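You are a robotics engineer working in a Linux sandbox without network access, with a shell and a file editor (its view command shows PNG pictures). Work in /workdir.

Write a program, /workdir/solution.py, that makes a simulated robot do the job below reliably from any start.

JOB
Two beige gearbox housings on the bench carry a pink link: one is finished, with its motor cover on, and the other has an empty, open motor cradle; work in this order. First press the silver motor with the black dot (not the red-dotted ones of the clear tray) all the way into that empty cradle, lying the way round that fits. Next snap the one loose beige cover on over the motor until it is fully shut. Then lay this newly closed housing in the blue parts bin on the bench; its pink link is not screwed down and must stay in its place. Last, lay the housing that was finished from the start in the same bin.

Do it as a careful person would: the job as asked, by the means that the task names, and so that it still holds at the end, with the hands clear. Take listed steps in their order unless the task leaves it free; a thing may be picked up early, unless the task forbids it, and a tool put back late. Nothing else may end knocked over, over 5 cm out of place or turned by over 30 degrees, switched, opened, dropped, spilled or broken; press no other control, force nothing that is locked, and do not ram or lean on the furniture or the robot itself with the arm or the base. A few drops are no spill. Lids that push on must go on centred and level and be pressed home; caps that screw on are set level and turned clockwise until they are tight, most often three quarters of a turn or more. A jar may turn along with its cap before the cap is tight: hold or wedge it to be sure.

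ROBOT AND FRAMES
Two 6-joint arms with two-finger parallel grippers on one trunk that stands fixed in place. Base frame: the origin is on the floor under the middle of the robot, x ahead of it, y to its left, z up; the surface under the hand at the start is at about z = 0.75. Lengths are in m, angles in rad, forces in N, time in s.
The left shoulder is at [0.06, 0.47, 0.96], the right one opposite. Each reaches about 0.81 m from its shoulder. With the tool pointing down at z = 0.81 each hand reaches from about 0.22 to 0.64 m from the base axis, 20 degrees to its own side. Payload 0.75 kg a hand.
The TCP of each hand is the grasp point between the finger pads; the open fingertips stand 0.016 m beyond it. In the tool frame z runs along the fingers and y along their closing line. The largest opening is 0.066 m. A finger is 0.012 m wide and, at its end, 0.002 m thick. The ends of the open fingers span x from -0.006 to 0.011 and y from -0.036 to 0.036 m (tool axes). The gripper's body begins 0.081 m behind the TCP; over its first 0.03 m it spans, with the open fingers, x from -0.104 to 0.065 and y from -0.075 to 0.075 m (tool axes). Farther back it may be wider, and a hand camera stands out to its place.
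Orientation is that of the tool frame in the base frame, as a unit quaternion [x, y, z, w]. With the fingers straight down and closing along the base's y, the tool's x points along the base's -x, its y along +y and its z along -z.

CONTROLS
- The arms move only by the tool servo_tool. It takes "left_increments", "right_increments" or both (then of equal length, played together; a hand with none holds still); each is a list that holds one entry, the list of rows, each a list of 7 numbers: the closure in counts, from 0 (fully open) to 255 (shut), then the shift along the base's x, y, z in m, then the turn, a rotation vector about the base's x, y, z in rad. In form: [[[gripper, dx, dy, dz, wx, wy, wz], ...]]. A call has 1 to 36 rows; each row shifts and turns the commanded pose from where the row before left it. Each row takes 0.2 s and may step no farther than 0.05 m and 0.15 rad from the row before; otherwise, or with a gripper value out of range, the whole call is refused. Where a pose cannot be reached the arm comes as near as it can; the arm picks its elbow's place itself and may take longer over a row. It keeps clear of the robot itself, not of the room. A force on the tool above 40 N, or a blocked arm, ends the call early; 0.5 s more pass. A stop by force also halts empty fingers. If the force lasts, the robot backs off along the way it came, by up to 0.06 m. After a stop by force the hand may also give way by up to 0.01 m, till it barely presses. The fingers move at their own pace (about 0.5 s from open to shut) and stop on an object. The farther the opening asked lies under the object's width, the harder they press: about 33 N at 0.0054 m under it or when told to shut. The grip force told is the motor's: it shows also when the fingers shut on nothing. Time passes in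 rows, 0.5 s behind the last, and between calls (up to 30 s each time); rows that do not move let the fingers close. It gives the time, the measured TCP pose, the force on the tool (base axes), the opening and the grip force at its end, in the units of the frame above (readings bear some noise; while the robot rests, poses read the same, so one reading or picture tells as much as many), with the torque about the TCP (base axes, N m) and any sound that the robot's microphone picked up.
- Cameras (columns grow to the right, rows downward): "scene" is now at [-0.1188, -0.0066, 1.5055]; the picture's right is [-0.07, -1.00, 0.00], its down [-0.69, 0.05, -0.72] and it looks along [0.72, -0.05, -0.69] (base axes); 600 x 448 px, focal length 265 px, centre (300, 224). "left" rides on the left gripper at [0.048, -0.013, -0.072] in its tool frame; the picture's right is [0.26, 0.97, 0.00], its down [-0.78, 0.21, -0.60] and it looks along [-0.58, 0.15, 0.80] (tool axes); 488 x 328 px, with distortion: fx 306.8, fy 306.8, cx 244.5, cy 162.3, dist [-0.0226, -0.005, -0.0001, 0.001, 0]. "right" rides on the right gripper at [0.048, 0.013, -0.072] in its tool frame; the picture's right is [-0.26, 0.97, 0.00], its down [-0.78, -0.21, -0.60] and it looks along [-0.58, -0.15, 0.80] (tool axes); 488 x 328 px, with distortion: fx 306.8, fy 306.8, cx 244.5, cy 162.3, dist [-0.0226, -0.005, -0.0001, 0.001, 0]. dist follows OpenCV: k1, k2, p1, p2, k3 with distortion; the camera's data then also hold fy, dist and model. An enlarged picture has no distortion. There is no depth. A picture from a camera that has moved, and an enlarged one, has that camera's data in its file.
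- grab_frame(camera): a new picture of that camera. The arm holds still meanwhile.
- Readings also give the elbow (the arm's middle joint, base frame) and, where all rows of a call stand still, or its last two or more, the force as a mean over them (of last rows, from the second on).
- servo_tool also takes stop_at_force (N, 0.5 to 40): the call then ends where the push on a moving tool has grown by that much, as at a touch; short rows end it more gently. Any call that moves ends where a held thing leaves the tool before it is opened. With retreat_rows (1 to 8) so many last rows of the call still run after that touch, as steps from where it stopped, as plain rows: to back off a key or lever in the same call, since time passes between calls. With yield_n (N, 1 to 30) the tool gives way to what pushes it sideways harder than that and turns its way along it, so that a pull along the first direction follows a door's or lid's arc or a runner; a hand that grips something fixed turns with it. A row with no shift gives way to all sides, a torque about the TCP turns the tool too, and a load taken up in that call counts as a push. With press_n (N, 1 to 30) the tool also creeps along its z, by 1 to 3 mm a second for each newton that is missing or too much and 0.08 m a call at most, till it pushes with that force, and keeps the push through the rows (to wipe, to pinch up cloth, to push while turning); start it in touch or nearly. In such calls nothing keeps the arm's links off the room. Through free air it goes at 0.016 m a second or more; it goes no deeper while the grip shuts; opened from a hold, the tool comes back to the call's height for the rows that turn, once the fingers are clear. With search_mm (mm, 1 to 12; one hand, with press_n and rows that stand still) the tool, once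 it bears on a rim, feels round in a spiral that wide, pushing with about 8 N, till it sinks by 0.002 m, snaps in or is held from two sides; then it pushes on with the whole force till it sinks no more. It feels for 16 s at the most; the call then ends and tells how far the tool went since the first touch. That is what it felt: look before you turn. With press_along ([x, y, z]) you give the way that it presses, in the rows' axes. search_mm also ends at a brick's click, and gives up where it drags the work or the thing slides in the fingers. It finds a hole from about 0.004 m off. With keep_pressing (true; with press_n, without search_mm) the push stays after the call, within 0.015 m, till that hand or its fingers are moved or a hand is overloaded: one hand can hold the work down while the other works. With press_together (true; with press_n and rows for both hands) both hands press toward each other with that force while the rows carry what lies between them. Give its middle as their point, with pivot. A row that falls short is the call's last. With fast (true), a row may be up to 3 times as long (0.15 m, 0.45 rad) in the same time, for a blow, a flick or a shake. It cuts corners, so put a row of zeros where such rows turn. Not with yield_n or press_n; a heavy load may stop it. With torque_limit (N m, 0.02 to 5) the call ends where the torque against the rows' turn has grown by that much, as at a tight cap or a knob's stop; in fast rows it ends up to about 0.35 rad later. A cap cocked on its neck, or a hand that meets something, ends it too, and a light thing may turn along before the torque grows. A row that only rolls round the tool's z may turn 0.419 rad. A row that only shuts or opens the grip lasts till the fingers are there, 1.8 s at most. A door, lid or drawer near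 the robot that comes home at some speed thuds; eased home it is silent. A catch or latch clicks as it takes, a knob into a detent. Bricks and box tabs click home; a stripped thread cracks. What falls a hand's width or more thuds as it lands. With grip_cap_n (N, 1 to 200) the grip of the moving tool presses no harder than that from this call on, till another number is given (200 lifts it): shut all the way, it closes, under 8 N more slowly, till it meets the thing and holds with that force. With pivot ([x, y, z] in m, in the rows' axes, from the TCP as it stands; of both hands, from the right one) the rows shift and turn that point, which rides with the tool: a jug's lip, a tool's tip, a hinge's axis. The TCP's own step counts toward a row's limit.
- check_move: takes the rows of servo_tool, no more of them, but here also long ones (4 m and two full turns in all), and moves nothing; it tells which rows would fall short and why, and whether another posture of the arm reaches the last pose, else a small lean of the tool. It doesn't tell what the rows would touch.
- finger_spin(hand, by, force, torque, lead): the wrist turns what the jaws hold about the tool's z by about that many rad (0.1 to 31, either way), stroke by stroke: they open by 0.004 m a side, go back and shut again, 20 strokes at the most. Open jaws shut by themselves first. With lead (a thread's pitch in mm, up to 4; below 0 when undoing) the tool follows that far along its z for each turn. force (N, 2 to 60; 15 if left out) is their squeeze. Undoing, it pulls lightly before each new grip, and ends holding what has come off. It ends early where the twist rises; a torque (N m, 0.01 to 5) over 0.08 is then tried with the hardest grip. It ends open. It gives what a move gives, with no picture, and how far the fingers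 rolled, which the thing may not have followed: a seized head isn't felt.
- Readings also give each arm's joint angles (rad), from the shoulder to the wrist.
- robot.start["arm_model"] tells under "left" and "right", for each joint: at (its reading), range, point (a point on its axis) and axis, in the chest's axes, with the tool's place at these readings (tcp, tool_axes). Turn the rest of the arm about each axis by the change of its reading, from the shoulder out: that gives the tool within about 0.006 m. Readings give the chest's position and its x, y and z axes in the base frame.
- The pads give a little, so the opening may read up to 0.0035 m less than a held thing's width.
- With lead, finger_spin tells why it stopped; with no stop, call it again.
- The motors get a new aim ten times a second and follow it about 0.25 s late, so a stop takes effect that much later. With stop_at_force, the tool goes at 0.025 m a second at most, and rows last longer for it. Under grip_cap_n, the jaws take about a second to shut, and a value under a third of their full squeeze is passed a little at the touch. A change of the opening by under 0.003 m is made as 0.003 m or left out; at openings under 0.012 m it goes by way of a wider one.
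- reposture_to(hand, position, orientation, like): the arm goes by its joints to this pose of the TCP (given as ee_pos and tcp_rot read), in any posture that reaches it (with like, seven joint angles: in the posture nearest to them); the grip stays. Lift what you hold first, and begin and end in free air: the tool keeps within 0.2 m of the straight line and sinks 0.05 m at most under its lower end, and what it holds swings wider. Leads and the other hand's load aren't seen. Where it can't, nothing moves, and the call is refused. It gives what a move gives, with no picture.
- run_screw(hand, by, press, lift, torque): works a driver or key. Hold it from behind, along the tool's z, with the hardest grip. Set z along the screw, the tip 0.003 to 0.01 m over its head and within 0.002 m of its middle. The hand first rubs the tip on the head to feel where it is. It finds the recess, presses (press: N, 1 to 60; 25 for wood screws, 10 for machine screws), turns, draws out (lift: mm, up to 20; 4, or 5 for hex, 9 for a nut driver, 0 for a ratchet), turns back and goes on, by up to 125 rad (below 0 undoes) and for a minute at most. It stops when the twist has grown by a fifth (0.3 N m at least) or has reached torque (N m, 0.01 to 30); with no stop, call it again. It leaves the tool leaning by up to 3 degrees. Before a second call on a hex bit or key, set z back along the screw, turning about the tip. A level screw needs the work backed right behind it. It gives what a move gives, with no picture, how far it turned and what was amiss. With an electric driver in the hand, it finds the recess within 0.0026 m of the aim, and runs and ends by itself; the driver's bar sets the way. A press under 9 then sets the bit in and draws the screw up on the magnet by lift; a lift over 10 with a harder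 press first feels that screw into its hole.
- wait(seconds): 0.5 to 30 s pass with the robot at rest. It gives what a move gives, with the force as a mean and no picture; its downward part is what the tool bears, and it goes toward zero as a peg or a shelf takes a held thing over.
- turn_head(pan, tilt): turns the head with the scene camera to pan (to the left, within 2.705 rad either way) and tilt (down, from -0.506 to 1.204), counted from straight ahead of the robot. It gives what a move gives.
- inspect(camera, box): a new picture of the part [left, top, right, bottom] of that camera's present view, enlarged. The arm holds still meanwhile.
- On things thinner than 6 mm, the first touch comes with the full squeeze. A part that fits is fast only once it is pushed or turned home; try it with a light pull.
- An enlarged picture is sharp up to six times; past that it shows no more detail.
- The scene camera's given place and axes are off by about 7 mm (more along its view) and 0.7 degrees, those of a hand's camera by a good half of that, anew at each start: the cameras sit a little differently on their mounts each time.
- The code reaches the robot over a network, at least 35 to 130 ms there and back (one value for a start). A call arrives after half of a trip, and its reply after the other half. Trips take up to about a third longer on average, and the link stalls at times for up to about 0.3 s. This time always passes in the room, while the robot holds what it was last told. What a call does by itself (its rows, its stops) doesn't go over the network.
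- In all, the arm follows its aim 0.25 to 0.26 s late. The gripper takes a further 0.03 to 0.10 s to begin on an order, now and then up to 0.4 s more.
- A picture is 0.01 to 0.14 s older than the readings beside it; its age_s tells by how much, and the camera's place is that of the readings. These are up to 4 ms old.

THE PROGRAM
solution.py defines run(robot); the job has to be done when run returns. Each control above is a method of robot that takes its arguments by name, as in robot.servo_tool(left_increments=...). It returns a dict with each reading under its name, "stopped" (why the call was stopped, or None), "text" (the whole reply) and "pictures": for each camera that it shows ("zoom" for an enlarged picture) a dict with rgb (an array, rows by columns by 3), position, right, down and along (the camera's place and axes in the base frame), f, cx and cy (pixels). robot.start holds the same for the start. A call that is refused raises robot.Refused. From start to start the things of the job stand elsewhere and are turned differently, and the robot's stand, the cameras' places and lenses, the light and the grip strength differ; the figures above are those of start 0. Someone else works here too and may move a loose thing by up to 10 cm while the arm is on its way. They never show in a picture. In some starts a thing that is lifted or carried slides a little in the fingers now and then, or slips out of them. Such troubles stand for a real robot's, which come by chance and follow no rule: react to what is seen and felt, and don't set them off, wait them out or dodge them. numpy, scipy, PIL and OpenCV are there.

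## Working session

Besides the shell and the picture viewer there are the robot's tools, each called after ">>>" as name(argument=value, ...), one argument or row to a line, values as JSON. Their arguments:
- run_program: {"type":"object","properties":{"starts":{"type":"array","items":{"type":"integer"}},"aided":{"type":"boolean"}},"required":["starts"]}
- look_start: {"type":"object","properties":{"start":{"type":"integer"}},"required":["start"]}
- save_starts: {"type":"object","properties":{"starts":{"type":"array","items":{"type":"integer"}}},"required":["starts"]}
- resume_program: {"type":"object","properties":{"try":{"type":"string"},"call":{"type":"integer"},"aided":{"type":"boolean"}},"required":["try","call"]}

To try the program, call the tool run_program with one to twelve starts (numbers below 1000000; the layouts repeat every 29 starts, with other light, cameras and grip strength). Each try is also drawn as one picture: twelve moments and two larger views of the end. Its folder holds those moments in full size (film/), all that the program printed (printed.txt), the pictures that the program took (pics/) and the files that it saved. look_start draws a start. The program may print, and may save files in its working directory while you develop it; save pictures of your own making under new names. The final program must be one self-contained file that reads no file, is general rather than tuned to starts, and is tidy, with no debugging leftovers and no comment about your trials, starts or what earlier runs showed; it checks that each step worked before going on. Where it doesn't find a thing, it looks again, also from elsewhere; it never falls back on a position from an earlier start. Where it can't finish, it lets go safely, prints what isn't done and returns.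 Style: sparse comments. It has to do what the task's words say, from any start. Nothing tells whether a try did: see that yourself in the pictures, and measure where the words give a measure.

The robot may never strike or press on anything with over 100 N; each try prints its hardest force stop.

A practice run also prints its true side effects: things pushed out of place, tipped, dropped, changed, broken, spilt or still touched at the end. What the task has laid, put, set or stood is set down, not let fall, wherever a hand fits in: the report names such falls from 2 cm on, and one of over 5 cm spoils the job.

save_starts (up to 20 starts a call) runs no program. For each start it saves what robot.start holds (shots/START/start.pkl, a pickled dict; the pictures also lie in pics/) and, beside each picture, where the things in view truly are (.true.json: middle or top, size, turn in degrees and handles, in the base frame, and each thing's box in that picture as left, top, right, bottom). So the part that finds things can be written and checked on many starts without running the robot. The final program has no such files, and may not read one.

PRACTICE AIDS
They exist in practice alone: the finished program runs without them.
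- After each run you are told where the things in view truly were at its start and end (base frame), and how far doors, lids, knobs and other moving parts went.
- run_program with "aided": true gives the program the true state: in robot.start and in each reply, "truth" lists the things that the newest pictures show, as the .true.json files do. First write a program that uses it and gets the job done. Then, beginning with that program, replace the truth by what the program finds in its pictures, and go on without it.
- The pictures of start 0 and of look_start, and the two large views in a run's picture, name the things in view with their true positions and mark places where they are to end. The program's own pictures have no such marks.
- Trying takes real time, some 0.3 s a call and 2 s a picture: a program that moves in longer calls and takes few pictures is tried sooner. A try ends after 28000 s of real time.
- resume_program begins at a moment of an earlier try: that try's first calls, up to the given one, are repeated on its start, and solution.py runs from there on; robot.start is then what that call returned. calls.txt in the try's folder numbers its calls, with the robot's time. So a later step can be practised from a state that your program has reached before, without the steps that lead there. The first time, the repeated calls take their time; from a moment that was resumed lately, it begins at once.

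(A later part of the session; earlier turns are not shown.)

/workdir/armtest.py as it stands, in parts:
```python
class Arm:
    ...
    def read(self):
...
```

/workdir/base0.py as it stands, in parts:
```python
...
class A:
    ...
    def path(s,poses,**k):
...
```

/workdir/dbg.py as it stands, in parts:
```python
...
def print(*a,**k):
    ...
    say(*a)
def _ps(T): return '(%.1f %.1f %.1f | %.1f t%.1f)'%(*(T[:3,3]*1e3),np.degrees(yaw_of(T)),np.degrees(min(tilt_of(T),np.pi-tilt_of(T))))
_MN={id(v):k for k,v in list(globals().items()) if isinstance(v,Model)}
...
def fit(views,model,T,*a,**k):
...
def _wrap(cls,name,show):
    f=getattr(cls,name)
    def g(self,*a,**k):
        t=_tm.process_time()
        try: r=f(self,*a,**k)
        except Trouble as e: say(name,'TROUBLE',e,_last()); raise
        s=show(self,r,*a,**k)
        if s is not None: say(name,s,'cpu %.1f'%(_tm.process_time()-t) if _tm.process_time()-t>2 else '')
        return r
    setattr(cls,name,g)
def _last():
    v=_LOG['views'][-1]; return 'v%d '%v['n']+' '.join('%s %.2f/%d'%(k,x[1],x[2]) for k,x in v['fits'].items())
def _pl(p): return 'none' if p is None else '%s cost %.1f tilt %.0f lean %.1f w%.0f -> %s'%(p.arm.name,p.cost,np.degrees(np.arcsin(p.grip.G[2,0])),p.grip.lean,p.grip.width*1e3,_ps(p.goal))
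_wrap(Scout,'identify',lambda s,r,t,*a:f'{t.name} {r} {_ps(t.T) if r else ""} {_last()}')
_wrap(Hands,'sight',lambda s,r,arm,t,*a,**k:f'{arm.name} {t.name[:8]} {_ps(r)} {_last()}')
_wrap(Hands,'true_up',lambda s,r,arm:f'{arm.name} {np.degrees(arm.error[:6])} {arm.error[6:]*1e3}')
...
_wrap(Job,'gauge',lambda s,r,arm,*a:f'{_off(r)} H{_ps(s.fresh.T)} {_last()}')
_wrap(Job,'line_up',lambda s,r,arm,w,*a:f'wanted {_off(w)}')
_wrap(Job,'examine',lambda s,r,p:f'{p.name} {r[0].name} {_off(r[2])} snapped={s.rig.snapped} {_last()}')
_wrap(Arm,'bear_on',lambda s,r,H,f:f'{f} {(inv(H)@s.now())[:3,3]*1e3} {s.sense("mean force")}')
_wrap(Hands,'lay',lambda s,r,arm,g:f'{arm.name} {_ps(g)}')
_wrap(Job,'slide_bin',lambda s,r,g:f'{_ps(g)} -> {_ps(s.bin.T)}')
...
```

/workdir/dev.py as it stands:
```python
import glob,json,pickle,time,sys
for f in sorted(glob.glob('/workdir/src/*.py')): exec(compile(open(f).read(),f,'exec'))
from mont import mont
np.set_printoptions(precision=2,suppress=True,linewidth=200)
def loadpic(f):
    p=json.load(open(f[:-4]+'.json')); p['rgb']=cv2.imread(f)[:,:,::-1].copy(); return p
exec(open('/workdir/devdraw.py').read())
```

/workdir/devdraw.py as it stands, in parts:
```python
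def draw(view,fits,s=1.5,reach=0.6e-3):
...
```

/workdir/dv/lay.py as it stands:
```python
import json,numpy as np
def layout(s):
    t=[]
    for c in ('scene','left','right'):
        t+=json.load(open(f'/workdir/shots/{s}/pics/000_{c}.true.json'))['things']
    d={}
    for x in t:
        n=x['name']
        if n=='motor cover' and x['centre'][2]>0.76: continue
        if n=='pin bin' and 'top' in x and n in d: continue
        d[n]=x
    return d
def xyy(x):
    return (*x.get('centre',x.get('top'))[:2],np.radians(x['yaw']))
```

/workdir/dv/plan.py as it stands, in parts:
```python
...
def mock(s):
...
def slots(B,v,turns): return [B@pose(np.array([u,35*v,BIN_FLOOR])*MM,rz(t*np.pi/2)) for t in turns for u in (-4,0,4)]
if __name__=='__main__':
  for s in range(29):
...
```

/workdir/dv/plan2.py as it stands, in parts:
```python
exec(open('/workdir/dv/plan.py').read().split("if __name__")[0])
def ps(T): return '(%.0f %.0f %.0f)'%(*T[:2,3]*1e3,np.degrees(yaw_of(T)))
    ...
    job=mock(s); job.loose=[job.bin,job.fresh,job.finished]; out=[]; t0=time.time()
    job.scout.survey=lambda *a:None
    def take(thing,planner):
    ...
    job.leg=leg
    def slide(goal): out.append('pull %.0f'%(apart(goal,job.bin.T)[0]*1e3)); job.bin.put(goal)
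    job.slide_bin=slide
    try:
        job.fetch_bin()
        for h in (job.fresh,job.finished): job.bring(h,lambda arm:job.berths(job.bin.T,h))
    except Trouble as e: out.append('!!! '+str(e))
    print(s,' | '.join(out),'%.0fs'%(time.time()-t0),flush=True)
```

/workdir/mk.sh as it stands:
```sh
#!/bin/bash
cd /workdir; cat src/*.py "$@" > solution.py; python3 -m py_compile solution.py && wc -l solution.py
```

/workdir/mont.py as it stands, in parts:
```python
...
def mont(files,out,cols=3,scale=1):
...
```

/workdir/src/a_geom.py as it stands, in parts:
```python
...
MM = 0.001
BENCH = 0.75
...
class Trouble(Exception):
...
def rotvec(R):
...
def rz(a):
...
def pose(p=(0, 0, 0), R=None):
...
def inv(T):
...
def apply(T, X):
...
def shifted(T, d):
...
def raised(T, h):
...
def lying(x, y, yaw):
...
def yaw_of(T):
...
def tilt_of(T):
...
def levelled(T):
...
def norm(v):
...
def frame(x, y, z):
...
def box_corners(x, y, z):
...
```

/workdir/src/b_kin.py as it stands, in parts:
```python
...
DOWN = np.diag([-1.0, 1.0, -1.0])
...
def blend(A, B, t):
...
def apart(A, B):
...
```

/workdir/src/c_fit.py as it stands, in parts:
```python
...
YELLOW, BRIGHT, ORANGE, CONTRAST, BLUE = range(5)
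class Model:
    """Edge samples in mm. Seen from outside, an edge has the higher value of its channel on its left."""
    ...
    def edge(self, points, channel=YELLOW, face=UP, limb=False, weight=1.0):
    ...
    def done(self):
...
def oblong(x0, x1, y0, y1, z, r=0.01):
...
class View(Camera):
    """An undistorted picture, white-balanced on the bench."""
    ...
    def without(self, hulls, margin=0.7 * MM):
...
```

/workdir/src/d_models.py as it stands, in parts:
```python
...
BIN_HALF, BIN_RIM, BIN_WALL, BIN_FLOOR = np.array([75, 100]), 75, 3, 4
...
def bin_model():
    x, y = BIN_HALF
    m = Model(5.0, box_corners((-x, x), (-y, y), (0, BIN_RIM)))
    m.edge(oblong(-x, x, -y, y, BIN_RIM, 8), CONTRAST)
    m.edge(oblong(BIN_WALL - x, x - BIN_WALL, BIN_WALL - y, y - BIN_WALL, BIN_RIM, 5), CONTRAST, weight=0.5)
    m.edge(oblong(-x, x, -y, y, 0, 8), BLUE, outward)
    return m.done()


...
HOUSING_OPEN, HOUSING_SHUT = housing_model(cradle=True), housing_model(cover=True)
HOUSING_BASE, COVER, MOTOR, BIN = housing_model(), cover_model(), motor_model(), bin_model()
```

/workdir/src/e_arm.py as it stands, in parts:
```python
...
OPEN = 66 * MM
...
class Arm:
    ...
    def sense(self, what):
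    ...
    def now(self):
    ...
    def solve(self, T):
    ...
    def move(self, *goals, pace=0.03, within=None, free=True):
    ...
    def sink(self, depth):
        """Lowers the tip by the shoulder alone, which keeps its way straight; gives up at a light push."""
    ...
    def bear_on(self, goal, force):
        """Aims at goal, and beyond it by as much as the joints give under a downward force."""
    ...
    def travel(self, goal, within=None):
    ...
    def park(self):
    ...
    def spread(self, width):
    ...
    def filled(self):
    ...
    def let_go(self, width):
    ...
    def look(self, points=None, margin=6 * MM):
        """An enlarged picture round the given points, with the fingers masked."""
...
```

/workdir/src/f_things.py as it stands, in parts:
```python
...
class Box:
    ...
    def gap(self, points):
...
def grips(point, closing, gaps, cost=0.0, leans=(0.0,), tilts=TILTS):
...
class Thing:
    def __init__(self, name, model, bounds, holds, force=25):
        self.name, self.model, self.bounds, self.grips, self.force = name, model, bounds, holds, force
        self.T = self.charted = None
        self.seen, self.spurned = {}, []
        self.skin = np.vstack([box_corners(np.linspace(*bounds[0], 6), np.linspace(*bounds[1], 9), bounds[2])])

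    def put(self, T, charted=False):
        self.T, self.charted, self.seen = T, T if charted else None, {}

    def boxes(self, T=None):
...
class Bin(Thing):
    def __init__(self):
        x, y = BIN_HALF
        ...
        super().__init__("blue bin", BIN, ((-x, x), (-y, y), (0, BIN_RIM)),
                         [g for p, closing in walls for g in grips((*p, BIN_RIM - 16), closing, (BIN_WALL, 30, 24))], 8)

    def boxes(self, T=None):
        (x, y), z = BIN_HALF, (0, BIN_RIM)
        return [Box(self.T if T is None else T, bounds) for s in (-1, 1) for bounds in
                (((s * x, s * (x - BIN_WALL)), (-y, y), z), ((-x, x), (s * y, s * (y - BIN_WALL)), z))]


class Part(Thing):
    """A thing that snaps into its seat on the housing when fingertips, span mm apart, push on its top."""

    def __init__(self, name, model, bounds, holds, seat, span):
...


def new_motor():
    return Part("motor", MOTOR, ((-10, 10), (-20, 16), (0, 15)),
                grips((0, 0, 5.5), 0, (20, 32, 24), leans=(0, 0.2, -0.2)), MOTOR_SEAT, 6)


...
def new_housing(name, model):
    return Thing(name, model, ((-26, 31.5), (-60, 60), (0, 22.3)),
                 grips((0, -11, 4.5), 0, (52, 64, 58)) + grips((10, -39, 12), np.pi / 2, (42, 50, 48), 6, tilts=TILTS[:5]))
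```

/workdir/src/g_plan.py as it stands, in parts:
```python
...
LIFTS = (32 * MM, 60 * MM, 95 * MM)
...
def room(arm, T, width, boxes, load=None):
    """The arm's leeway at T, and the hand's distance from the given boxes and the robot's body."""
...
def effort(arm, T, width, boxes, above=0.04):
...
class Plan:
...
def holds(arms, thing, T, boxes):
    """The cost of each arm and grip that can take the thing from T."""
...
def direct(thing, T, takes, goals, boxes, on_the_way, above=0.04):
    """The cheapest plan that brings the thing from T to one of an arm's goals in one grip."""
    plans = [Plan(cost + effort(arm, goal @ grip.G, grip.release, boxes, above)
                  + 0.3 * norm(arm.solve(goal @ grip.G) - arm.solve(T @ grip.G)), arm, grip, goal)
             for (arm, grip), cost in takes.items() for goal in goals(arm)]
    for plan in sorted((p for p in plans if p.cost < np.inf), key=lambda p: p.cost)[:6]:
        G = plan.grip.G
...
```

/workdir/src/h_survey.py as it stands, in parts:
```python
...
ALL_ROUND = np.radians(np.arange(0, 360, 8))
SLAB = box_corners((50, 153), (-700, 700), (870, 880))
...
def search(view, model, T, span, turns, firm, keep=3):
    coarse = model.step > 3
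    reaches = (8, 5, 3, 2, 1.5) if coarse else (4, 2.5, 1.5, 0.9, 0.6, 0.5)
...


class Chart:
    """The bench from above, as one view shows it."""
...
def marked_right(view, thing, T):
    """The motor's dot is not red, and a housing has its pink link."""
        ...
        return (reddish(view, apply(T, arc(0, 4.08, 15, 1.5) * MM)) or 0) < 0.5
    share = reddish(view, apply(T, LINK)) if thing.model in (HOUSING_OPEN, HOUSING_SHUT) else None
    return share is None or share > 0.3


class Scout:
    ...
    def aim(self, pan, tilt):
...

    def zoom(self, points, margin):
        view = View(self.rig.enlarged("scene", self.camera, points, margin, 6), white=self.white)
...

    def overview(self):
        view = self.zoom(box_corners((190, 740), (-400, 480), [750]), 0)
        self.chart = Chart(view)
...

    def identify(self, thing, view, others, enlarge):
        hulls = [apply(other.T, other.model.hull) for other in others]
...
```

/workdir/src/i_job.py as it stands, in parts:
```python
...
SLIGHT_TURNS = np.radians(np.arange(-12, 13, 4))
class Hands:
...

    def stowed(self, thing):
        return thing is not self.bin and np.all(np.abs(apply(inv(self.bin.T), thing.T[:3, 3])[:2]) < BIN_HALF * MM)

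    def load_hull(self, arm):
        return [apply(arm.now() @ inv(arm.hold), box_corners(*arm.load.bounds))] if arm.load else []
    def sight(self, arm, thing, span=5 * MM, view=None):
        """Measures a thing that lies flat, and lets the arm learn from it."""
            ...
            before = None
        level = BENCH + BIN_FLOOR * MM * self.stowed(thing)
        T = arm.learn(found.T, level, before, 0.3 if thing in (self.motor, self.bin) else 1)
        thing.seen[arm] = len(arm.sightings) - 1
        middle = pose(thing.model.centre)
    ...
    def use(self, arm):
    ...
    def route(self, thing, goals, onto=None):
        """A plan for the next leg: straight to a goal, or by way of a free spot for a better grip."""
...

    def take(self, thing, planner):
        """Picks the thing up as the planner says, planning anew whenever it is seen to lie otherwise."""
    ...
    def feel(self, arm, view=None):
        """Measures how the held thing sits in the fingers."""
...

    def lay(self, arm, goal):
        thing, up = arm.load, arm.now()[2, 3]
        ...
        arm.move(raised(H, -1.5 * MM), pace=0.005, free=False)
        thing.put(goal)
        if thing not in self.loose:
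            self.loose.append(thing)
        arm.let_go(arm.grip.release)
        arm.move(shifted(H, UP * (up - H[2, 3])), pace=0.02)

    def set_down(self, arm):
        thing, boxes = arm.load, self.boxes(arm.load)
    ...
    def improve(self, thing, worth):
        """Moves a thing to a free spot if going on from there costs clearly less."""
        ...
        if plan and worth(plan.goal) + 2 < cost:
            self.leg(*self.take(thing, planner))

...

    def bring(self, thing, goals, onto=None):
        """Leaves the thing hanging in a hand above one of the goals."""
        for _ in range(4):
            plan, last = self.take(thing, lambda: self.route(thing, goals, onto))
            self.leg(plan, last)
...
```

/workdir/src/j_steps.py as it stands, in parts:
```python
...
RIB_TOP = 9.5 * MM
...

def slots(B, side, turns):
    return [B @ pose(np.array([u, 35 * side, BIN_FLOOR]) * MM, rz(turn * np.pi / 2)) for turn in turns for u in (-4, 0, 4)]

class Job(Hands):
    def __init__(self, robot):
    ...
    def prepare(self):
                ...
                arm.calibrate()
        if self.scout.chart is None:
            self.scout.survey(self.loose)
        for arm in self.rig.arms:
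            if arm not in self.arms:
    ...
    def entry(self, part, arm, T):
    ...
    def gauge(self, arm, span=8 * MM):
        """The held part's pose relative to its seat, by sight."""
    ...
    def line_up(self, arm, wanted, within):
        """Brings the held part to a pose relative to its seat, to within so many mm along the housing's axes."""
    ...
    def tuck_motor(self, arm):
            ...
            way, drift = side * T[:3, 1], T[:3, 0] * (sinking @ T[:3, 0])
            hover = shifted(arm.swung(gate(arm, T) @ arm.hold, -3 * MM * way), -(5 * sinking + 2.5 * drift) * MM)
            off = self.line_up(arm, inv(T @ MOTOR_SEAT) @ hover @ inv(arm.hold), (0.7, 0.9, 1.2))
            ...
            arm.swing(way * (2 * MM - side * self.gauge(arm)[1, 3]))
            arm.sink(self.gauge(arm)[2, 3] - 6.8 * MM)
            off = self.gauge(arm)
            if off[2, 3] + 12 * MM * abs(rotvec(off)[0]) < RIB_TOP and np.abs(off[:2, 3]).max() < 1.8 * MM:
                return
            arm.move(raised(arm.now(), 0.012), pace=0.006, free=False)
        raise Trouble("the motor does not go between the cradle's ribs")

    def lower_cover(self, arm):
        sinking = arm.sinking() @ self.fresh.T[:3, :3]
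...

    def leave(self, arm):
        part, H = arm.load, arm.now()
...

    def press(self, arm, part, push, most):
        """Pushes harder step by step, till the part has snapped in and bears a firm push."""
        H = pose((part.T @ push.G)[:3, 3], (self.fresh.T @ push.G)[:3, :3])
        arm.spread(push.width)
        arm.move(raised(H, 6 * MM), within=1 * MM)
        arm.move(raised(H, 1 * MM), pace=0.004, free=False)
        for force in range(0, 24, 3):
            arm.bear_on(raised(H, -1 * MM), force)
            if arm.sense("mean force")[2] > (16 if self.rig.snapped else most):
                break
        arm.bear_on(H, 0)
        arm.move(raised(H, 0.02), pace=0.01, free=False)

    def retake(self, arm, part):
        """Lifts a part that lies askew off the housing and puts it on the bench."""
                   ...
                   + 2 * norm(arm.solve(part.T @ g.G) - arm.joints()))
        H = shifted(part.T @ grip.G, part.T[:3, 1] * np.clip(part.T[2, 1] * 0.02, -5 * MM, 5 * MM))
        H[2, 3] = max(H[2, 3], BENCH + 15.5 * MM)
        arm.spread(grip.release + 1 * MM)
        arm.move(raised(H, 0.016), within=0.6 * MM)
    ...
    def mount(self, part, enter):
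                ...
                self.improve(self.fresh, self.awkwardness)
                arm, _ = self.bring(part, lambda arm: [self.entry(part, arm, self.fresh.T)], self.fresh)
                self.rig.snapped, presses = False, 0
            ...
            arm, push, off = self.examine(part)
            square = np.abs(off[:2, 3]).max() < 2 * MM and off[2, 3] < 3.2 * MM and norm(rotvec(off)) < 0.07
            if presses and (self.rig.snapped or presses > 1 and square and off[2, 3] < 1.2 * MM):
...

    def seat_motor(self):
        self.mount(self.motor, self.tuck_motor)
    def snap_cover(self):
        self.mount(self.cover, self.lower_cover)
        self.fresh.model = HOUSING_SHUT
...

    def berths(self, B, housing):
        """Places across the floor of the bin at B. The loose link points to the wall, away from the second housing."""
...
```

View /workdir/v/a.png

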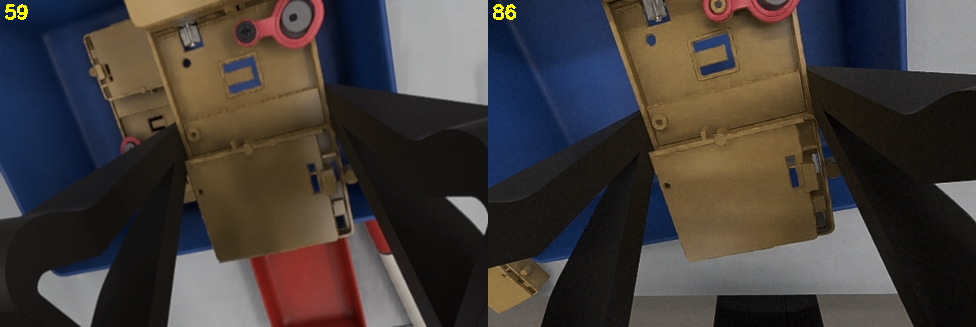

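```bash
cd /workdir && cat > dv/t1.py <<'E'
exec(open('/workdir/dv/plan.py').read().split("if __name__")[0])
job=mock(3); job.loose=[job.bin,job.fresh,job.finished]
job.bin.put(lying(.5045,-.067,np.radians(89))); job.fresh.put(pose((.4697,-.0718,.754),rz(np.radians(178)))); job.finished.put(lying(.290,.068,np.radians(27)))
h=job.finished
for arm in job.arms:
    for g in h.grips:
        T=h.T@g.G; e=effort(arm,T,g.opening,job.boxes(h))
        if abs(g.G[2,0])<0.13: print(arm.name,'%.0f'%(g.width*1e3),'tilt %.0f'%np.degrees(np.arcsin(g.G[2,0])),np.array(room(arm,T,g.opening,job.boxes(h)))*[1,1e3],'%.1f %.1f'%(g.cost,e),np.degrees(arm.solve(T)).round())
for S in job.berths(job.bin.T,h):
  for arm in job.arms:
    c=[(g.cost+effort(arm,S@g.G,g.release,job.boxes(h),LIFTS[-1]),np.degrees(np.arcsin(g.G[2,0])),np.array(room(arm,S@g.G,g.release,job.boxes(h)))*[1,1e3]) for g in h.grips]
    print(S[:2,3],arm.name,[('%.1f'%a,'%.0f'%b,r) for a,b,r in c if a<99])
E
python3 dv/t1.py
```

```text
right 52 tilt 0 [ 0.18 39.5 ] 0.0 3.8 [ 66.  60.  47.   0.  73. 129.]
right 52 tilt 7 [ 0.25 25.29] 0.4 2.1 [ 64.  56.  56.   6.  64. 124.]
right 52 tilt -7 [ 0.06 46.52] 0.8 inf [ 68.  66.  35.  -5.  84. 132.]
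right 52 tilt 0 [ 0.16 44.01] 0.0 4.3 [ 66.  61.  45.   0.  74. -51.]
right 52 tilt 7 [ 0.04 37.5 ] 0.4 inf [ 68.  68.  31.  -5.  85. -48.]
right 52 tilt -7 [ 0.24 42.11] 0.8 2.3 [ 64.  56.  54.   6.  65. -55.]
right 42 tilt 0 [ 0.22 29.  ] 6.0 2.8 [63. 58. 50.  0. 72. 36.]
right 42 tilt 7 [ 0.08 23.44] 6.4 inf [62. 65. 35.  4. 85. 34.]
right 42 tilt -7 [ 0.31 33.19] 6.8 1.0 [65. 52. 61. -5. 61. 40.]
right 42 tilt 0 [ 0.24 33.53] 6.0 2.3 [  63.   56.   52.    0.   71. -144.]
right 42 tilt 7 [ 0.32 23.35] 6.4 0.9 [  65.   52.   63.   -5.   60. -140.]
right 42 tilt -7 [ 0.11 27.05] 6.8 5.8 [  62.   63.   39.    4.   84. -146.]
left 52 tilt 0 [ 0.53 39.5 ] 0.0 0.0 [60. 40. 88. -0. 53. -3.]
left 52 tilt 7 [ 0.45 25.29] 0.4 0.0 [60. 44. 79. -0. 64. -2.]
left 52 tilt -7 [ 0.48 46.52] 0.8 0.0 [60. 36. 95.  1. 42. -3.]
left 52 tilt 0 [-1.  0.] 0.0 inf [ 60.  39.  89.  -0.  52. 177.]
left 52 tilt 7 [-1.  0.] 0.4 inf [ 60.  35.  97.   1.  41. 177.]
left 52 tilt -7 [-1.  0.] 0.8 inf [ 60.  43.  81.  -0.  63. 178.]
left 42 tilt 0 [ 0.47 29.  ] 6.0 0.0 [59. 43. 79. -0. 58. 86.]
left 42 tilt 7 [ 0.46 23.44] 6.4 0.0 [56. 44. 78.  8. 59. 79.]
left 42 tilt -7 [ 0.47 33.19] 6.8 0.0 [62. 43. 79. -8. 58. 93.]
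left 42 tilt 0 [ 0.47 33.53] 6.0 0.0 [ 60.  43.  79.  -0.  58. -93.]
left 42 tilt 7 [ 0.47 23.35] 6.4 0.0 [ 63.  43.  79.  -8.  58. -86.]
left 42 tilt -7 [ 0.46 27.05] 6.8 0.0 [  57.   44.   78.    8.   59. -101.]
[ 0.54 -0.07] right [('16.2', '-20', array([0.11, 3.93])), ('12.6', '20', array([0.12, 3.93]))]
[ 0.54 -0.07] left []
[ 0.54 -0.07] right [('19.6', '-25', array([0.14, 3.02])), ('13.1', '20', array([0.11, 3.93]))]
[ 0.54 -0.07] left []
[ 0.54 -0.06] right []
[ 0.54 -0.06] left []
[ 0.54 -0.07] right [('9.8', '14', array([0.14, 4.72])), ('11.9', '-14', array([0.12, 4.72]))]
[ 0.54 -0.07] left []
[ 0.54 -0.07] right [('10.4', '14', array([0.12, 4.65])), ('10.8', '20', array([0.18, 3.93])), ('12.8', '-14', array([0.11, 4.36]))]
[ 0.54 -0.07] left []
[ 0.54 -0.06] right [('10.9', '14', array([0.11, 4.58])), ('11.2', '20', array([0.17, 3.93]))]
[ 0.54 -0.06] left []
```

```bash
cd /workdir && python3 - <<'E'
def sub(f,a,b,n=1):
    s=open(f).read(); assert s.count(a)>=1,(f,a); open(f,'w').write(s.replace(a,b) if n==0 else s.replace(a,b,n))
def between(f,a,b,new):
    s=open(f).read(); i=s.index(a); j=s.index(b,i) if b else len(s); open(f,'w').write(s[:i]+new+s[j:])

sub('src/d_models.py','m = Model(5.0, box_corners((-x, x)','m = Model(2.5, box_corners((-x, x)')
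sub('src/h_survey.py','coarse = model.step > 3','coarse = model is BIN')

# things
sub('src/f_things.py','grips((0, 0, 5.5), 0, (20, 32, 24), leans','grips((0, 0, 5.8), 0, (20, 32, 21.5), leans')
sub('src/f_things.py','self.T = self.charted = None\n','self.T = self.charted = self.witness = None\n')
sub('src/f_things.py','self.T, self.charted, self.seen = T, T if charted else None, {}','self.T, self.charted, self.witness, self.seen = T, T if charted else None, None, {}')
between('src/f_things.py','''(BIN_WALL, 30, 24))], 8)''','class Part','''(BIN_WALL, 30, 24))], 8)
        self.contents = {}

    def boxes(self, T=None):
        (x, y), z, T = BIN_HALF, (0, BIN_RIM), self.T if T is None else T
        walls = [Box(T, bounds) for s in (-1, 1) for bounds in
                 (((s * x, s * (x - BIN_WALL)), (-y, y), z), ((-x, x), (s * y, s * (y - BIN_WALL)), z))]
        return walls + [Box(T @ place, thing.bounds) for thing, place in self.contents.items()]


''')
sub('src/f_things.py','(52, 64, 58))','(52, 64, 57))')

# planning: an upright hand for the motor
sub('src/g_plan.py','''                  + 0.3 * norm(arm.solve(goal @ grip.G) - arm.solve(T @ grip.G)), arm, grip, goal)''',
'''                  + 0.3 * norm(arm.solve(goal @ grip.G) - arm.solve(T @ grip.G))
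                  + 8 * tilt_of(goal) * tilt_of(goal @ grip.G @ DOWN) / 0.1, arm, grip, goal)''')

# survey
sub('src/h_survey.py','if thing.model in (HOUSING_OPEN, HOUSING_SHUT) else None','if thing.model in (HOUSING_OPEN, HOUSING_SHUT, HOUSING_BASE) else None')
between('src/h_survey.py','    def identify(self',None,'''    def identify(self, thing, view, eye, others, radius):
        """Looks closely at the places where the thing may lie, within radius of where it was last known."""
        hulls = [apply(other.T, other.model.hull) for other in others]
        places = Chart(view.without(hulls, 2 * MM)).places(thing.model)[:6]
        if thing.T is not None:
            places = sorted((p for p in places if norm(p - thing.T[:3, 3]) < radius), key=lambda p: norm(p - thing.T[:3, 3]))
        big = thing.model is BIN
        for place in places:
            close = eye.look(place[None], 0.19 if big else 0.08).without(hulls)
            found = search(close, thing.model, lying(*place[:2], 0), 0.05 if big else 0.04, ALL_ROUND[:23 if big else None],
                           (20, 20, 0.3 if eye is self else 3, 0.02, 0.02, 0.5), 4)
            rival = {HOUSING_OPEN: HOUSING_SHUT, HOUSING_SHUT: HOUSING_OPEN}.get(thing.model)
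            if rival and fit([close], rival, found.T, (0.9, 0.6), (1, 1, 0.3, 0.01, 0.01, 0.01)).score > found.score:
                continue
            if found.score > (0.45 if big else 0.62) and found.count > 120 and marked_right(close, thing, found.T):
                flipped = big and thing.T is not None and found.T[:2, 0] @ thing.T[:2, 0] < 0
                thing.put(levelled(found.T @ pose(R=rz(np.pi * flipped))), charted=eye is self)
                return True
        return False

    def outlooks(self):
        """Views of the bench, and who took them: the head as usual, the head turned, then the hands."""
        for arm in self.rig.arms:
            arm.park()
        if self.pan != 0.05:
            self.aim(0.05, 0.7)
        yield self.overview(), self
        for pan in (0.5, -0.4):
            self.aim(pan, 0.62)
            yield self.look(box_corners((190, 800), (-500, 560), [750]), 0), self
        for x, turn in ((0.33, np.pi), (0.28, 0)):
            for arm in self.rig.arms:
                arm.spread(OPEN)
                for y in (0.27, 0.1):
                    arm.travel(pose((x, -y * arm.side, BENCH + 0.14), rz(turn) @ DOWN))
                    yield arm.look().without([SLAB]), arm
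                arm.park()

    def survey(self, things):
        """Finds the things, first those that still lie where they were; returns those not found."""
        missing, found = list(things), []
        for view, eye in self.outlooks():
            for radius, thing in list(itertools.product((0.06, np.inf), missing)):
                if thing in missing and (thing.T is not None or radius > 1) and self.identify(thing, view, eye, found, radius):
                    missing.remove(thing)
                    found.append(thing)
            if not missing:
                break
        return missing
''')
sub('src/h_survey.py','def zoom(self, points, margin)','def look(self, points, margin)')
sub('src/h_survey.py','view = self.zoom(box_corners((190, 740)','view = self.look(box_corners((190, 740)')

# hands
between('src/i_job.py','    def stowed(self','    def load_hull','')
sub('src/i_job.py','BIN_FLOOR * MM * self.stowed(thing)','BIN_FLOOR * MM * (thing in self.bin.contents)')
sub('src/i_job.py','thing.seen[arm] = len(arm.sightings) - 1','thing.seen[arm], thing.witness = len(arm.sightings) - 1, arm')
sub('src/i_job.py','''        thing.put(goal)
        if thing not in self.loose:
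            self.loose.append(thing)
''','''        thing.put(goal)
        self.loose = [other for other in self.loose if other is not thing]
        if goal[2, 3] > BENCH + 2 * MM and stow:
            self.bin.contents[thing] = inv(self.bin.T) @ goal
        else:
            self.loose.append(thing)
'''.replace('goal[2, 3] > BENCH + 2 * MM and stow','stow'))
sub('src/i_job.py','def lay(self, arm, goal):','def lay(self, arm, goal, stow=False):')
sub('src/i_job.py','''    def take(self, thing, planner):''','''    def locate(self):
        missing = self.scout.survey(self.loose)
        if missing:
            raise Trouble(f"the {missing[0].name} is not to be seen")

    def take(self, thing, planner):''')

J='src/j_steps.py'
sub(J,'''        if self.scout.chart is None:
            self.scout.survey(self.loose)
''','''        if any(thing.T is None for thing in self.loose):
            self.locate()
''')
sub(J,'-(5 * sinking + 2.5 * drift) * MM)','-(5 * sinking + 2.5 * drift + 0.5 * T[:3, 0]) * MM)')
sub(J,'''            arm.sink(self.gauge(arm)[2, 3] - 6.8 * MM)
            off = self.gauge(arm)
            if off[2, 3] + 12 * MM * abs(rotvec(off)[0]) < RIB_TOP and np.abs(off[:2, 3]).max() < 1.8 * MM:
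                return
''','''            arm.sink(self.gauge(arm)[2, 3] - 7 * MM)
            if engaged(self.gauge(arm)):
                return
''')
sub(J,'''def slots(B''','''def engaged(off):
    """Whether a part at this pose relative to its seat has both ends below the ribs' tops."""
    turn = rotvec(off)
    return np.abs(off[:2, 3]).max() < 2 * MM and off[2, 3] + 12 * MM * abs(turn[0]) < RIB_TOP and norm(turn) < 0.16


def slots(B''')
between(J,'def slots(B','class Job','''def slots(side, turns):
    """Places for a housing across one half of the bin's floor, in the bin's frame."""
    return [pose(np.array([u, v * side, BIN_FLOOR]) * MM, rz(turn * np.pi / 2))
            for turn in turns for u, v in ((-4, 35), (0, 35), (4, 35), (0, 38))]


''')
between(J,'    def lower_cover','    def leave','''    def poise_cover(self, arm):
        self.fresh.model = HOUSING_OPEN
        self.line_up(arm, pose(np.array([0, -0.4, 7]) * MM), (0.5, 0.45, 1))
        self.fresh.model = HOUSING_BASE

''')
sub(J,'self.mount(self.cover, self.lower_cover)','self.mount(self.cover, self.poise_cover)')
between(J,'    def press(self','    def retake','''    def press(self, arm, part, push, most):
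        """Pushes, nearer the part's higher end, harder step by step till it has snapped in and bears a firm push."""
        H = shifted(self.fresh.T @ part.seat @ push.G, uphill(part.T))
        top = max(0, (part.T @ push.G - H)[2, 3]) + 9 * MM * abs(part.T[2, 1])
        arm.spread(push.width)
        arm.move(raised(H, top + 6 * MM), within=1 * MM)
        arm.move(raised(H, top + 1 * MM), pace=0.004, free=False)
        for force in range(0, 24, 3):
            arm.bear_on(H, force)
            if arm.sense("mean force")[2] > (14 if self.rig.snapped else most):
                break
        arm.move(raised(H, 0.02), pace=0.008, free=False)

''')
sub(J,'H = shifted(part.T @ grip.G, part.T[:3, 1] * np.clip(part.T[2, 1] * 0.02, -5 * MM, 5 * MM))','H = shifted(part.T @ grip.G, uphill(part.T))')
sub(J,'arm.spread(grip.release + 1 * MM)','arm.spread(grip.release + 3 * MM)')
sub(J,'''def slots(side''','''def uphill(T):
    """A small shift towards the higher end of a part that lies aslant."""
    return levelled(T)[:3, 1] * np.clip(0.04 * T[2, 1], -4 * MM, 4 * MM)


def slots(side''')
between(J,'            square = np.abs(off','    def seat_motor','''            flush = off[2, 3] < 1.2 * MM and norm(rotvec(off)) < 0.03
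            if presses and (self.rig.snapped or presses > 1 and flush):
                return
            if self.rig.snapped or engaged(off) and presses < 2:
                self.press(arm, part, push, 22 + 5 * presses)
                presses += 1
            else:
                self.retake(arm, part)
        raise Trouble(f"the {part.name} does not snap in")

''')
between(J,'    def berths(self',None,'''    def berths(self, housing):
        """Free places in the bin. The loose link points to the wall, away from the fingers that bring the second housing."""
        places = slots(1, [1]) + slots(-1, [-1]) if housing is self.fresh else slots(1, (1, -1)) + slots(-1, (1, -1))
        taken = self.bin.boxes(np.eye(4))
        return [S for S in places if min(box.gap(apply(S, housing.skin)) for box in taken) > 4 * MM]

    def slide_bin(self, goal):
        """Slides the bin along the bench by its near wall."""
        def planner():
            boxes = self.boxes(self.bin)
            plans = [Plan(cost + effort(arm, goal @ grip.G, grip.release, boxes), arm, grip, goal)
                     for (arm, grip), cost in holds(self.arms, self.bin, self.bin.T, boxes).items()
                     if self.bin.T[0, :3] @ grip.G[:3, 3] < -0.05]
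            return min((p for p in plans if p.cost < np.inf), key=lambda p: p.cost, default=None), True

        known = self.bin.T
        arm = self.take(self.bin, planner)[0].arm
        if self.bin_home is None:
            self.bin_home, goal = levelled(self.bin.T), shifted(levelled(self.bin.T), (goal - known)[:3, 3])
        H = goal @ arm.hold
        H[2, 3] = arm.now()[2, 3]
        arm.move(H, pace=0.009, free=False)
        self.bin.put(levelled(arm.now() @ inv(arm.hold)))
        arm.let_go(arm.grip.release)
        arm.move(raised(H, 0.04), pace=0.015)
        self.sight(arm, self.bin, 0.02)
        if apart(self.bin.T, goal)[0] > 0.015:
            raise Trouble("the bin has not come along")

    def fetch_bin(self):
        """Draws the bin nearer where the hands would not reach well into it, and clears its way first."""
        housings = [housing for housing in (self.fresh, self.finished) if housing in self.loose]
        sides = [side for side in (1, -1) if all(side * place[1, 3] < 0 for place in self.bin.contents.values())]

        def swept(B):
            return [Box(blend(self.bin.T, B, t), self.bin.bounds) for t in np.linspace(0, 1, 4)]

        def hindrance(housing, S, B):
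            if min(box.gap(apply(S, housing.skin)) for box in swept(B)) < 0.015:
                return np.inf
            return min(holds(self.arms, housing, S, self.bin.boxes(B) + self.boxes(housing, self.bin)).values(), default=np.inf)

        def cost(pull):
            B = shifted(self.bin.T, (-pull, 0, 0))
            walls = self.bin.boxes(B)
            reach = max((min(grip.cost + effort(arm, B @ S @ grip.G, grip.release, walls, LIFTS[-1])
                             for S in slots(side, [side]) for arm in self.arms for grip in self.fresh.grips) for side in sides), default=0)
            return 1.5 * reach + 25 * pull + (6 if self.bin_home is not None else 2) * (pull > 0) \\
                + sum(min(hindrance(housing, housing.T, B), 4) for housing in housings)

        def onward(housing, S):
            boxes, places = self.bin.boxes(goal) + self.boxes(housing, self.bin), [goal @ P for P in self.berths(housing)]
            plan = direct(housing, S, holds(self.arms, housing, S, boxes), lambda arm: places, boxes, boxes, LIFTS[-1])
            return hindrance(housing, S, goal) + (plan.cost if plan else 20)

        goal = shifted(self.bin.T, (-min(np.arange(0, 0.16, 0.015), key=cost), 0, 0))
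        if apart(goal, self.bin.T)[0] < 0.01:
            return
        self.keep_free = swept(goal)
        for housing in housings:
            if hindrance(housing, housing.T, goal) > 6:
                self.improve(housing, functools.partial(onward, housing))
            if hindrance(housing, housing.T, goal) == np.inf:
                raise Trouble(f"the {housing.name} is in the bin's way")
        self.slide_bin(goal)
        self.keep_free = []

    def stow(self, housing):
        def places(arm):
            return [self.bin.T @ S for S in self.berths(housing)]

        def planner():
            """The arm that is to lay the housing in the bin first measures the bin with its hand empty."""
            plan, last = self.route(housing, places)
            if plan and last and self.bin.witness is not plan.arm:
                self.use(plan.arm).spread(OPEN)
                plan.arm.travel(raised(plan.goal @ plan.grip.G, LIFTS[-1]))
                self.sight(plan.arm, self.bin, 0.03)
                plan, last = self.route(housing, places)
            return plan, last

        if housing in self.loose:
            self.fetch_bin()
            arm, goal = self.bring(housing, planner)
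            berth, view = inv(self.bin.T) @ goal, arm.look()
            self.feel(arm, view)
            self.sight(arm, self.bin, 0.012, view)
            self.lay(arm, self.bin.T @ berth, stow=True)
            self.sight(arm, housing, 0.012)
            self.bin.contents[housing] = inv(self.bin.T) @ housing.T

    def stow_fresh(self):
        if self.fresh in self.loose:
            self.locate()
        self.stow(self.fresh)

    def stow_finished(self):
        self.stow(self.finished)

    def return_bin(self):
        if self.bin_home is not None and apart(self.bin.T, self.bin_home)[0] > 0.012:
            self.slide_bin(self.bin_home)
        for arm in self.rig.arms:
            arm.park()

    def recover(self):
        self.keep_free = []
        for arm in self.rig.arms:
            if arm.load and arm.filled() and arm.load is not self.bin:
                arm.move(raised(arm.now(), 0.015), pace=0.008, free=False)
                self.set_down(arm)
            elif arm.load:
                arm.let_go(arm.grip.release)
        for thing in self.scout.survey(self.loose):
            if isinstance(thing, Part) and thing.T is not None:
                self.loose.remove(thing)


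def run(robot):
    job = Job(robot)
    for step in (job.prepare, job.seat_motor, job.snap_cover, job.stow_fresh, job.stow_finished, job.return_bin):
        for attempt in range(4):
            try:
                if attempt:
                    job.recover()
                step()
                break
            except Trouble as trouble:
                print(trouble)
        else:
            return print("not done:", step.__name__)
''')
sub(J,'arm, _ = self.bring(part, lambda arm: [self.entry(part, arm, self.fresh.T)], self.fresh)',
 'arm, _ = self.bring(part, lambda: self.route(part, lambda arm: [self.entry(part, arm, self.fresh.T)], self.fresh))')
sub('src/i_job.py','''    def bring(self, thing, goals, onto=None):
        """Leaves the thing hanging in a hand above one of the goals."""''','''    def bring(self, thing, planner):
        """Leaves the thing hanging in a hand above its goal."""''')
sub('src/i_job.py','self.take(thing, lambda: self.route(thing, goals, onto))','self.take(thing, planner)')
sub('dbg.py',"lambda s,r,arm,g:f'{arm.name} {_ps(g)}'","lambda s,r,arm,g,**k:f'{arm.name} {_ps(g)}'")
sub('dbg.py',"    setattr(cls,name,g)","    g.__name__=name; setattr(cls,name,g)")
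sub('dbg.py',"_wrap(Job,'line_up'","_wrap(Job,'leave',lambda s,r,arm:f'{arm.sense(\"width\")}')\n_wrap(Job,'line_up'")
E
./mk.sh dbg.py; cat > dv/t2.py <<'E'
import sys; sys.path.insert(0,'/workdir')
from dev import *
import glob as G
ims=[]
for run,n in (('028_start3',59),('028_start5',86)):
    L=pickle.load(open(f'/workdir/runs/{run}/log.pkl','rb')); r=L['views'][n]; v=View(r,r['T'],r['white'])
    T,sc,c,h=r['fits']['BIN']; v.hidden=np.unpackbits(h)[:v.hidden.size].reshape(v.hidden.shape)
    F=search(v,BIN,T,0.012,SLIGHT_TURNS,(20,20,2,0.02,0.02,0.5)); print(F.score,F.count,F.T[:3,3]*1e3,T[:3,3]*1e3,np.degrees(yaw_of(F.T)))
    im=draw(v,[(BIN,F.T)],1.5); m=cv2.resize(v.hidden,im.shape[1::-1])>0; im[m]//=2; ims.append(im)
mont(ims,'/workdir/v/a.png',2,1)
E
python3 dv/t2.py
```

```text
1735 solution.py
0.6268656716417911 45 [503.68 -69.52 748.95] [503.62 -69.47 749.09] 88.7732187188575
0.52 25 [413.82  35.29 749.94] [413.78  35.29 749.97] 9.645246711840063
```

View /workdir/v/a.png

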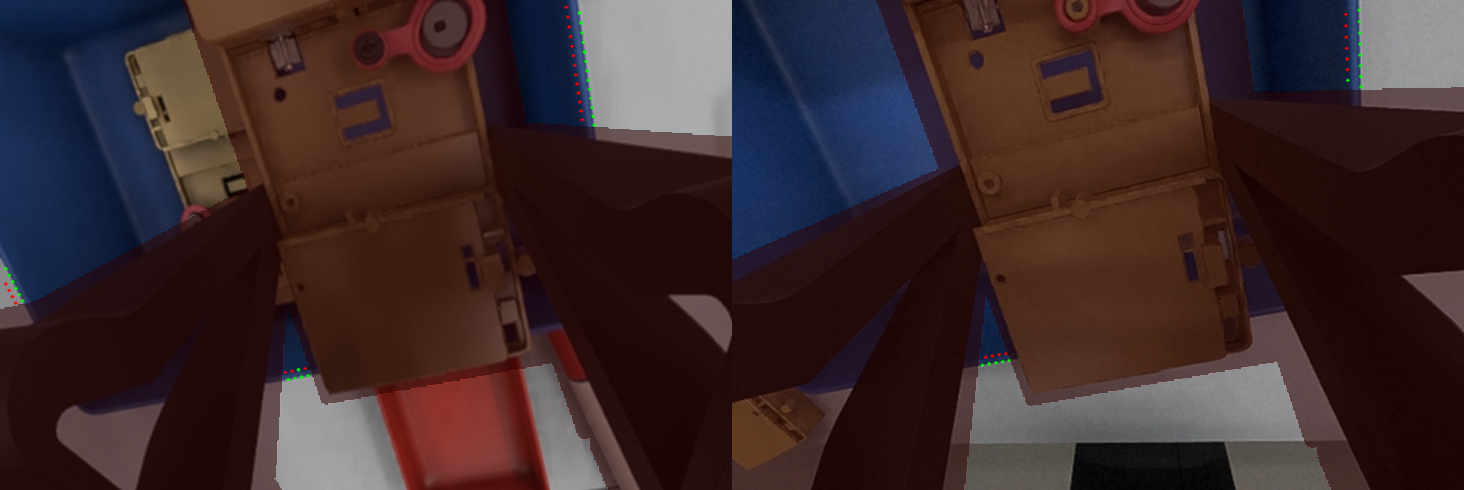

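```bash
cd /workdir && cat > dv/t3.py <<'E'
import sys; sys.path.insert(0,'/workdir')
from dev import *
import glob as G
x,y=BIN_HALF
def mk(inner,step=4):
    m=Model(step,box_corners((-x,x),(-y,y),(0,BIN_RIM))); m.edge(oblong(-x,x,-y,y,BIN_RIM,8),CONTRAST)
    if inner: m.edge(oblong(BIN_WALL-x,x-BIN_WALL,BIN_WALL-y,y-BIN_WALL,BIN_RIM,5),CONTRAST,weight=0.5)
    m.edge(oblong(-x,x,-y,y,0,8),BLUE,outward); return m.done()
A,B=mk(1),mk(0)
for run in ('028_start3','028_start5','028_start14','028_start1'):
    L=pickle.load(open(f'/workdir/runs/{run}/log.pkl','rb')); k=0
    for r in L['views']:
        if 'BIN' not in r['fits']: continue
        hand=r['T'][2,3]<1.3; k+=not hand
        if not hand and k>2: continue
        v=View(r,r['T'],r['white']); T,sc,c,h=r['fits']['BIN']; v.hidden=np.unpackbits(h)[:v.hidden.size].reshape(v.hidden.shape)
        o=[]
        for M in (A,B):
            F=fit([v],M,levelled(T)@pose((0.003,-0.003,0)),(8,5,3,2,1.5),(20,20,2 if hand else .3,0.02,0.02,0.5)); o.append('%.2f/%d %s %.1f'%(F.score,F.count,(F.T[:3,3]*1e3).round(1),np.degrees(yaw_of(F.T))))
        print(run[4:],r['n'],'hand' if hand else 'head',' | '.join(o))
E
python3 dv/t3.py
```

```text
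start3 6 head 0.59/378 [564.1 -65.3 750. ] 89.3 | 0.58/211 [564.1 -65.2 750. ] 89.4
start3 47 head 0.59/378 [564.1 -65.3 750. ] 89.3 | 0.57/211 [564.  -65.2 750. ] 89.4
start3 50 hand 0.84/66 [570.7 -64.6 749.9] 90.1 | 1.00/33 [570.6 -64.3 750. ] 90.1
start3 51 hand 0.70/61 [570.  -64.7 750. ] 90.1 | 1.00/31 [570.  -64.7 750. ] 90.1
start3 52 hand 0.73/61 [504.5 -66.9 750. ] 88.9 | 1.00/31 [504.5 -66.7 750. ] 88.9
start3 55 hand 0.63/38 [505.2 -68.  750. ] 88.4 | 0.68/18 [505.2 -68.  750. ] 88.3
start3 59 hand 0.34/28 [504.  -68.5 750. ] 91.9 | 0.31/15 [507.8 -69.1 749.9] 88.7
start5 6 head 0.74/390 [571.3  40.9 750.1] 9.6 | 0.91/223 [571.3  41.  750. ] 9.6
start5 37 head 0.75/390 [571.3  40.8 750.1] 9.8 | 0.92/223 [571.2  41.  750. ] 9.6
start5 74 hand 0.76/84 [565.4  48.  750.1] 10.2 | 1.00/43 [565.4  48.  750.1] 10.2
start5 75 hand 0.79/76 [565.6  47.1 750.1] 10.1 | 1.00/39 [565.6  47.1 750.1] 10.1
start5 76 hand 0.68/74 [565.3  47.6 750. ] 10.2 | 1.00/37 [565.3  47.5 750.1] 10.2
start5 77 hand 0.77/71 [419.7  41.1 750. ] 9.8 | 1.00/36 [419.7  41.  750. ] 9.9
start5 86 hand 0.32/16 [413.9  35.3 750. ] 9.7 | 0.28/7 [413.9  35.4 750. ] 9.8
start14 6 head 0.79/391 [596.8  37.3 750. ] -0.4 | 0.87/224 [596.7  37.4 750. ] -0.4
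start14 13 head 0.78/391 [596.8  37.3 750. ] -0.4 | 0.86/224 [596.7  37.4 750. ] -0.4
start1 7 head 0.69/378 [523.    1.1 750.1] 90.1 | 0.81/210 [522.9   1.2 750.1] 90.0
start1 29 head 0.69/378 [523.    1.1 750.1] 90.1 | 0.81/210 [522.9   1.1 750.1] 90.0
```

```bash
cd /workdir && python3 - <<'E'
def sub(f,a,b,n=1):
    s=open(f).read(); assert s.count(a)>=1,(f,a); open(f,'w').write(s.replace(a,b) if n==0 else s.replace(a,b,n))
def between(f,a,b,new):
    s=open(f).read(); i=s.index(a); j=s.index(b,i) if b else len(s); open(f,'w').write(s[:i]+new+s[j:])
sub('src/d_models.py','''    m.edge(oblong(BIN_WALL - x, x - BIN_WALL, BIN_WALL - y, y - BIN_WALL, BIN_RIM, 5), CONTRAST, weight=0.5)
''','')
J='src/j_steps.py'
between(J,'        if housing in self.loose:\n            self.fetch_bin()','    def stow_fresh','''        if housing in self.loose:
            self.fetch_bin()
            self.bin.witness, before = None, self.scout.glance(self.bin)
            arm, goal = self.bring(housing, planner)
            if apart(before, self.scout.glance(self.bin))[0] > 8 * MM:
                raise Trouble("the bin has been moved")
            self.feel(arm)
            self.lay(arm, goal, stow=True)
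            self.sight(arm, housing, 0.012)
            self.bin.contents[housing] = inv(self.bin.T) @ housing.T

''')
sub('src/h_survey.py','''    def identify(self''','''    def glance(self, thing):
        """The pose of a thing near its known place, which an arm may partly hide."""
        found = search(self.look(apply(thing.T, thing.model.hull), 0.04), thing.model, levelled(thing.T), 0.03, [0],
                       (20, 20, 0.3, 0.01, 0.01, 0.1))
        if found.score < 0.25:
            raise Trouble(f"the {thing.name} is not where it was")
        return found.T

    def identify(self''')
sub('dbg.py',"_wrap(Hands,'sight'","_wrap(Scout,'glance',lambda s,r,t:f'{_ps(r)} {_last()}')\n_wrap(Hands,'sight'")
sub('dv/plan2.py','job.scout.survey=lambda *a:None','job.scout.survey=lambda *a:[]')
sub('dv/plan2.py','''        job.fetch_bin()
        for h in (job.fresh,job.finished): job.bring(h,lambda arm:job.berths(job.bin.T,h))''','''        for h in (job.fresh,job.finished):
            job.fetch_bin()
            a,g=job.bring(h,lambda:job.route(h,lambda arm:[job.bin.T@S for S in job.berths(h)])); job.loose.remove(h); job.bin.contents[h]=inv(job.bin.T)@g''')
sub('dv/plan2.py',"*1e3)); job.bin.put(goal)","*1e3)); job.bin_home=job.bin.T; job.bin.put(goal)")
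E
./mk.sh dbg.py; (python3 dv/plan2.py $(seq 0 14) > /tmp/a.txt & python3 dv/plan2.py $(seq 15 28) > /tmp/b.txt; wait); cat /tmp/a.txt /tmp/b.txt
```

```text
1744 solution.pyTraceback (most recent call last):
  File "/workdir/dv/plan2.py", line 18, in <module>
    a,g=job.bring(h,lambda:job.route(h,lambda arm:[job.bin.T@S for S in job.berths(h)])); job.loose.remove(h); job.bin.contents[h]=inv(job.bin.T)@g
        ~~~~~~~~~^^^^^^^^^^^^^^^^^^^^^^^^^^^^^^^^^^^^^^^^^^^^^^^^^^^^^^^^^^^^^^^^^^^^^^^
  File "/workdir/src/i_job.py", line 220, in bring
    plan, last = self.take(thing, planner)
                 ~~~~~~~~~^^^^^^^^^^^^^^^^
  File "/workdir/dv/plan2.py", line 7, in take
    p,last=planner()
           ~~~~~~~^^
  File "/workdir/dv/plan2.py", line 18, in <lambda>
    a,g=job.bring(h,lambda:job.route(h,lambda arm:[job.bin.T@S for S in job.berths(h)])); job.loose.remove(h); job.bin.contents[h]=inv(job.bin.T)@g
                           ~~~~~~~~~^^^^^^^^^^^^^^^^^^^^^^^^^^^^^^^^^^^^^^^^^^^^^^^^^^^
  File "/workdir/src/i_job.py", line 115, in route
    plan = onward(thing.T, takes)
  File "/workdir/src/i_job.py", line 113, in onward
    return direct(thing, S, {k: c for k, c in takes.items() if not k[1].lean}, goals, there, boxes, above)
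  File "/workdir/src/g_plan.py", line 97, in direct
    + 8 * tilt_of(goal) * tilt_of(goal @ grip.G @ DOWN) / 0.1, arm, grip, goal)
                                  ~~~~~~~~~~~~~~^~~~~~
ValueError: matmul: Input operand 1 has a mismatch in its core dimension 0, with gufunc signature (n?,k),(k,m?)->(n?,m?) (size 3 is different from 4)
Traceback (most recent call last):
  File "/workdir/dv/plan2.py", line 18, in <module>
    a,g=job.bring(h,lambda:job.route(h,lambda arm:[job.bin.T@S for S in job.berths(h)])); job.loose.remove(h); job.bin.contents[h]=inv(job.bin.T)@g
        ~~~~~~~~~^^^^^^^^^^^^^^^^^^^^^^^^^^^^^^^^^^^^^^^^^^^^^^^^^^^^^^^^^^^^^^^^^^^^^^^
  File "/workdir/src/i_job.py", line 220, in bring
    plan, last = self.take(thing, planner)
                 ~~~~~~~~~^^^^^^^^^^^^^^^^
  File "/workdir/dv/plan2.py", line 7, in take
    p,last=planner()
           ~~~~~~~^^
  File "/workdir/dv/plan2.py", line 18, in <lambda>
    a,g=job.bring(h,lambda:job.route(h,lambda arm:[job.bin.T@S for S in job.berths(h)])); job.loose.remove(h); job.bin.contents[h]=inv(job.bin.T)@g
                           ~~~~~~~~~^^^^^^^^^^^^^^^^^^^^^^^^^^^^^^^^^^^^^^^^^^^^^^^^^^^
  File "/workdir/src/i_job.py", line 115, in route
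    plan = onward(thing.T, takes)
  File "/workdir/src/i_job.py", line 113, in onward
    return direct(thing, S, {k: c for k, c in takes.items() if not k[1].lean}, goals, there, boxes, above)
  File "/workdir/src/g_plan.py", line 97, in direct
    + 8 * tilt_of(goal) * tilt_of(goal @ grip.G @ DOWN) / 0.1, arm, grip, goal)
                                  ~~~~~~~~~~~~~~^~~~~~
ValueError: matmul: Input operand 1 has a mismatch in its core dimension 0, with gufunc signature (n?,k),(k,m?)->(n?,m?) (size 3 is different from 4)
```

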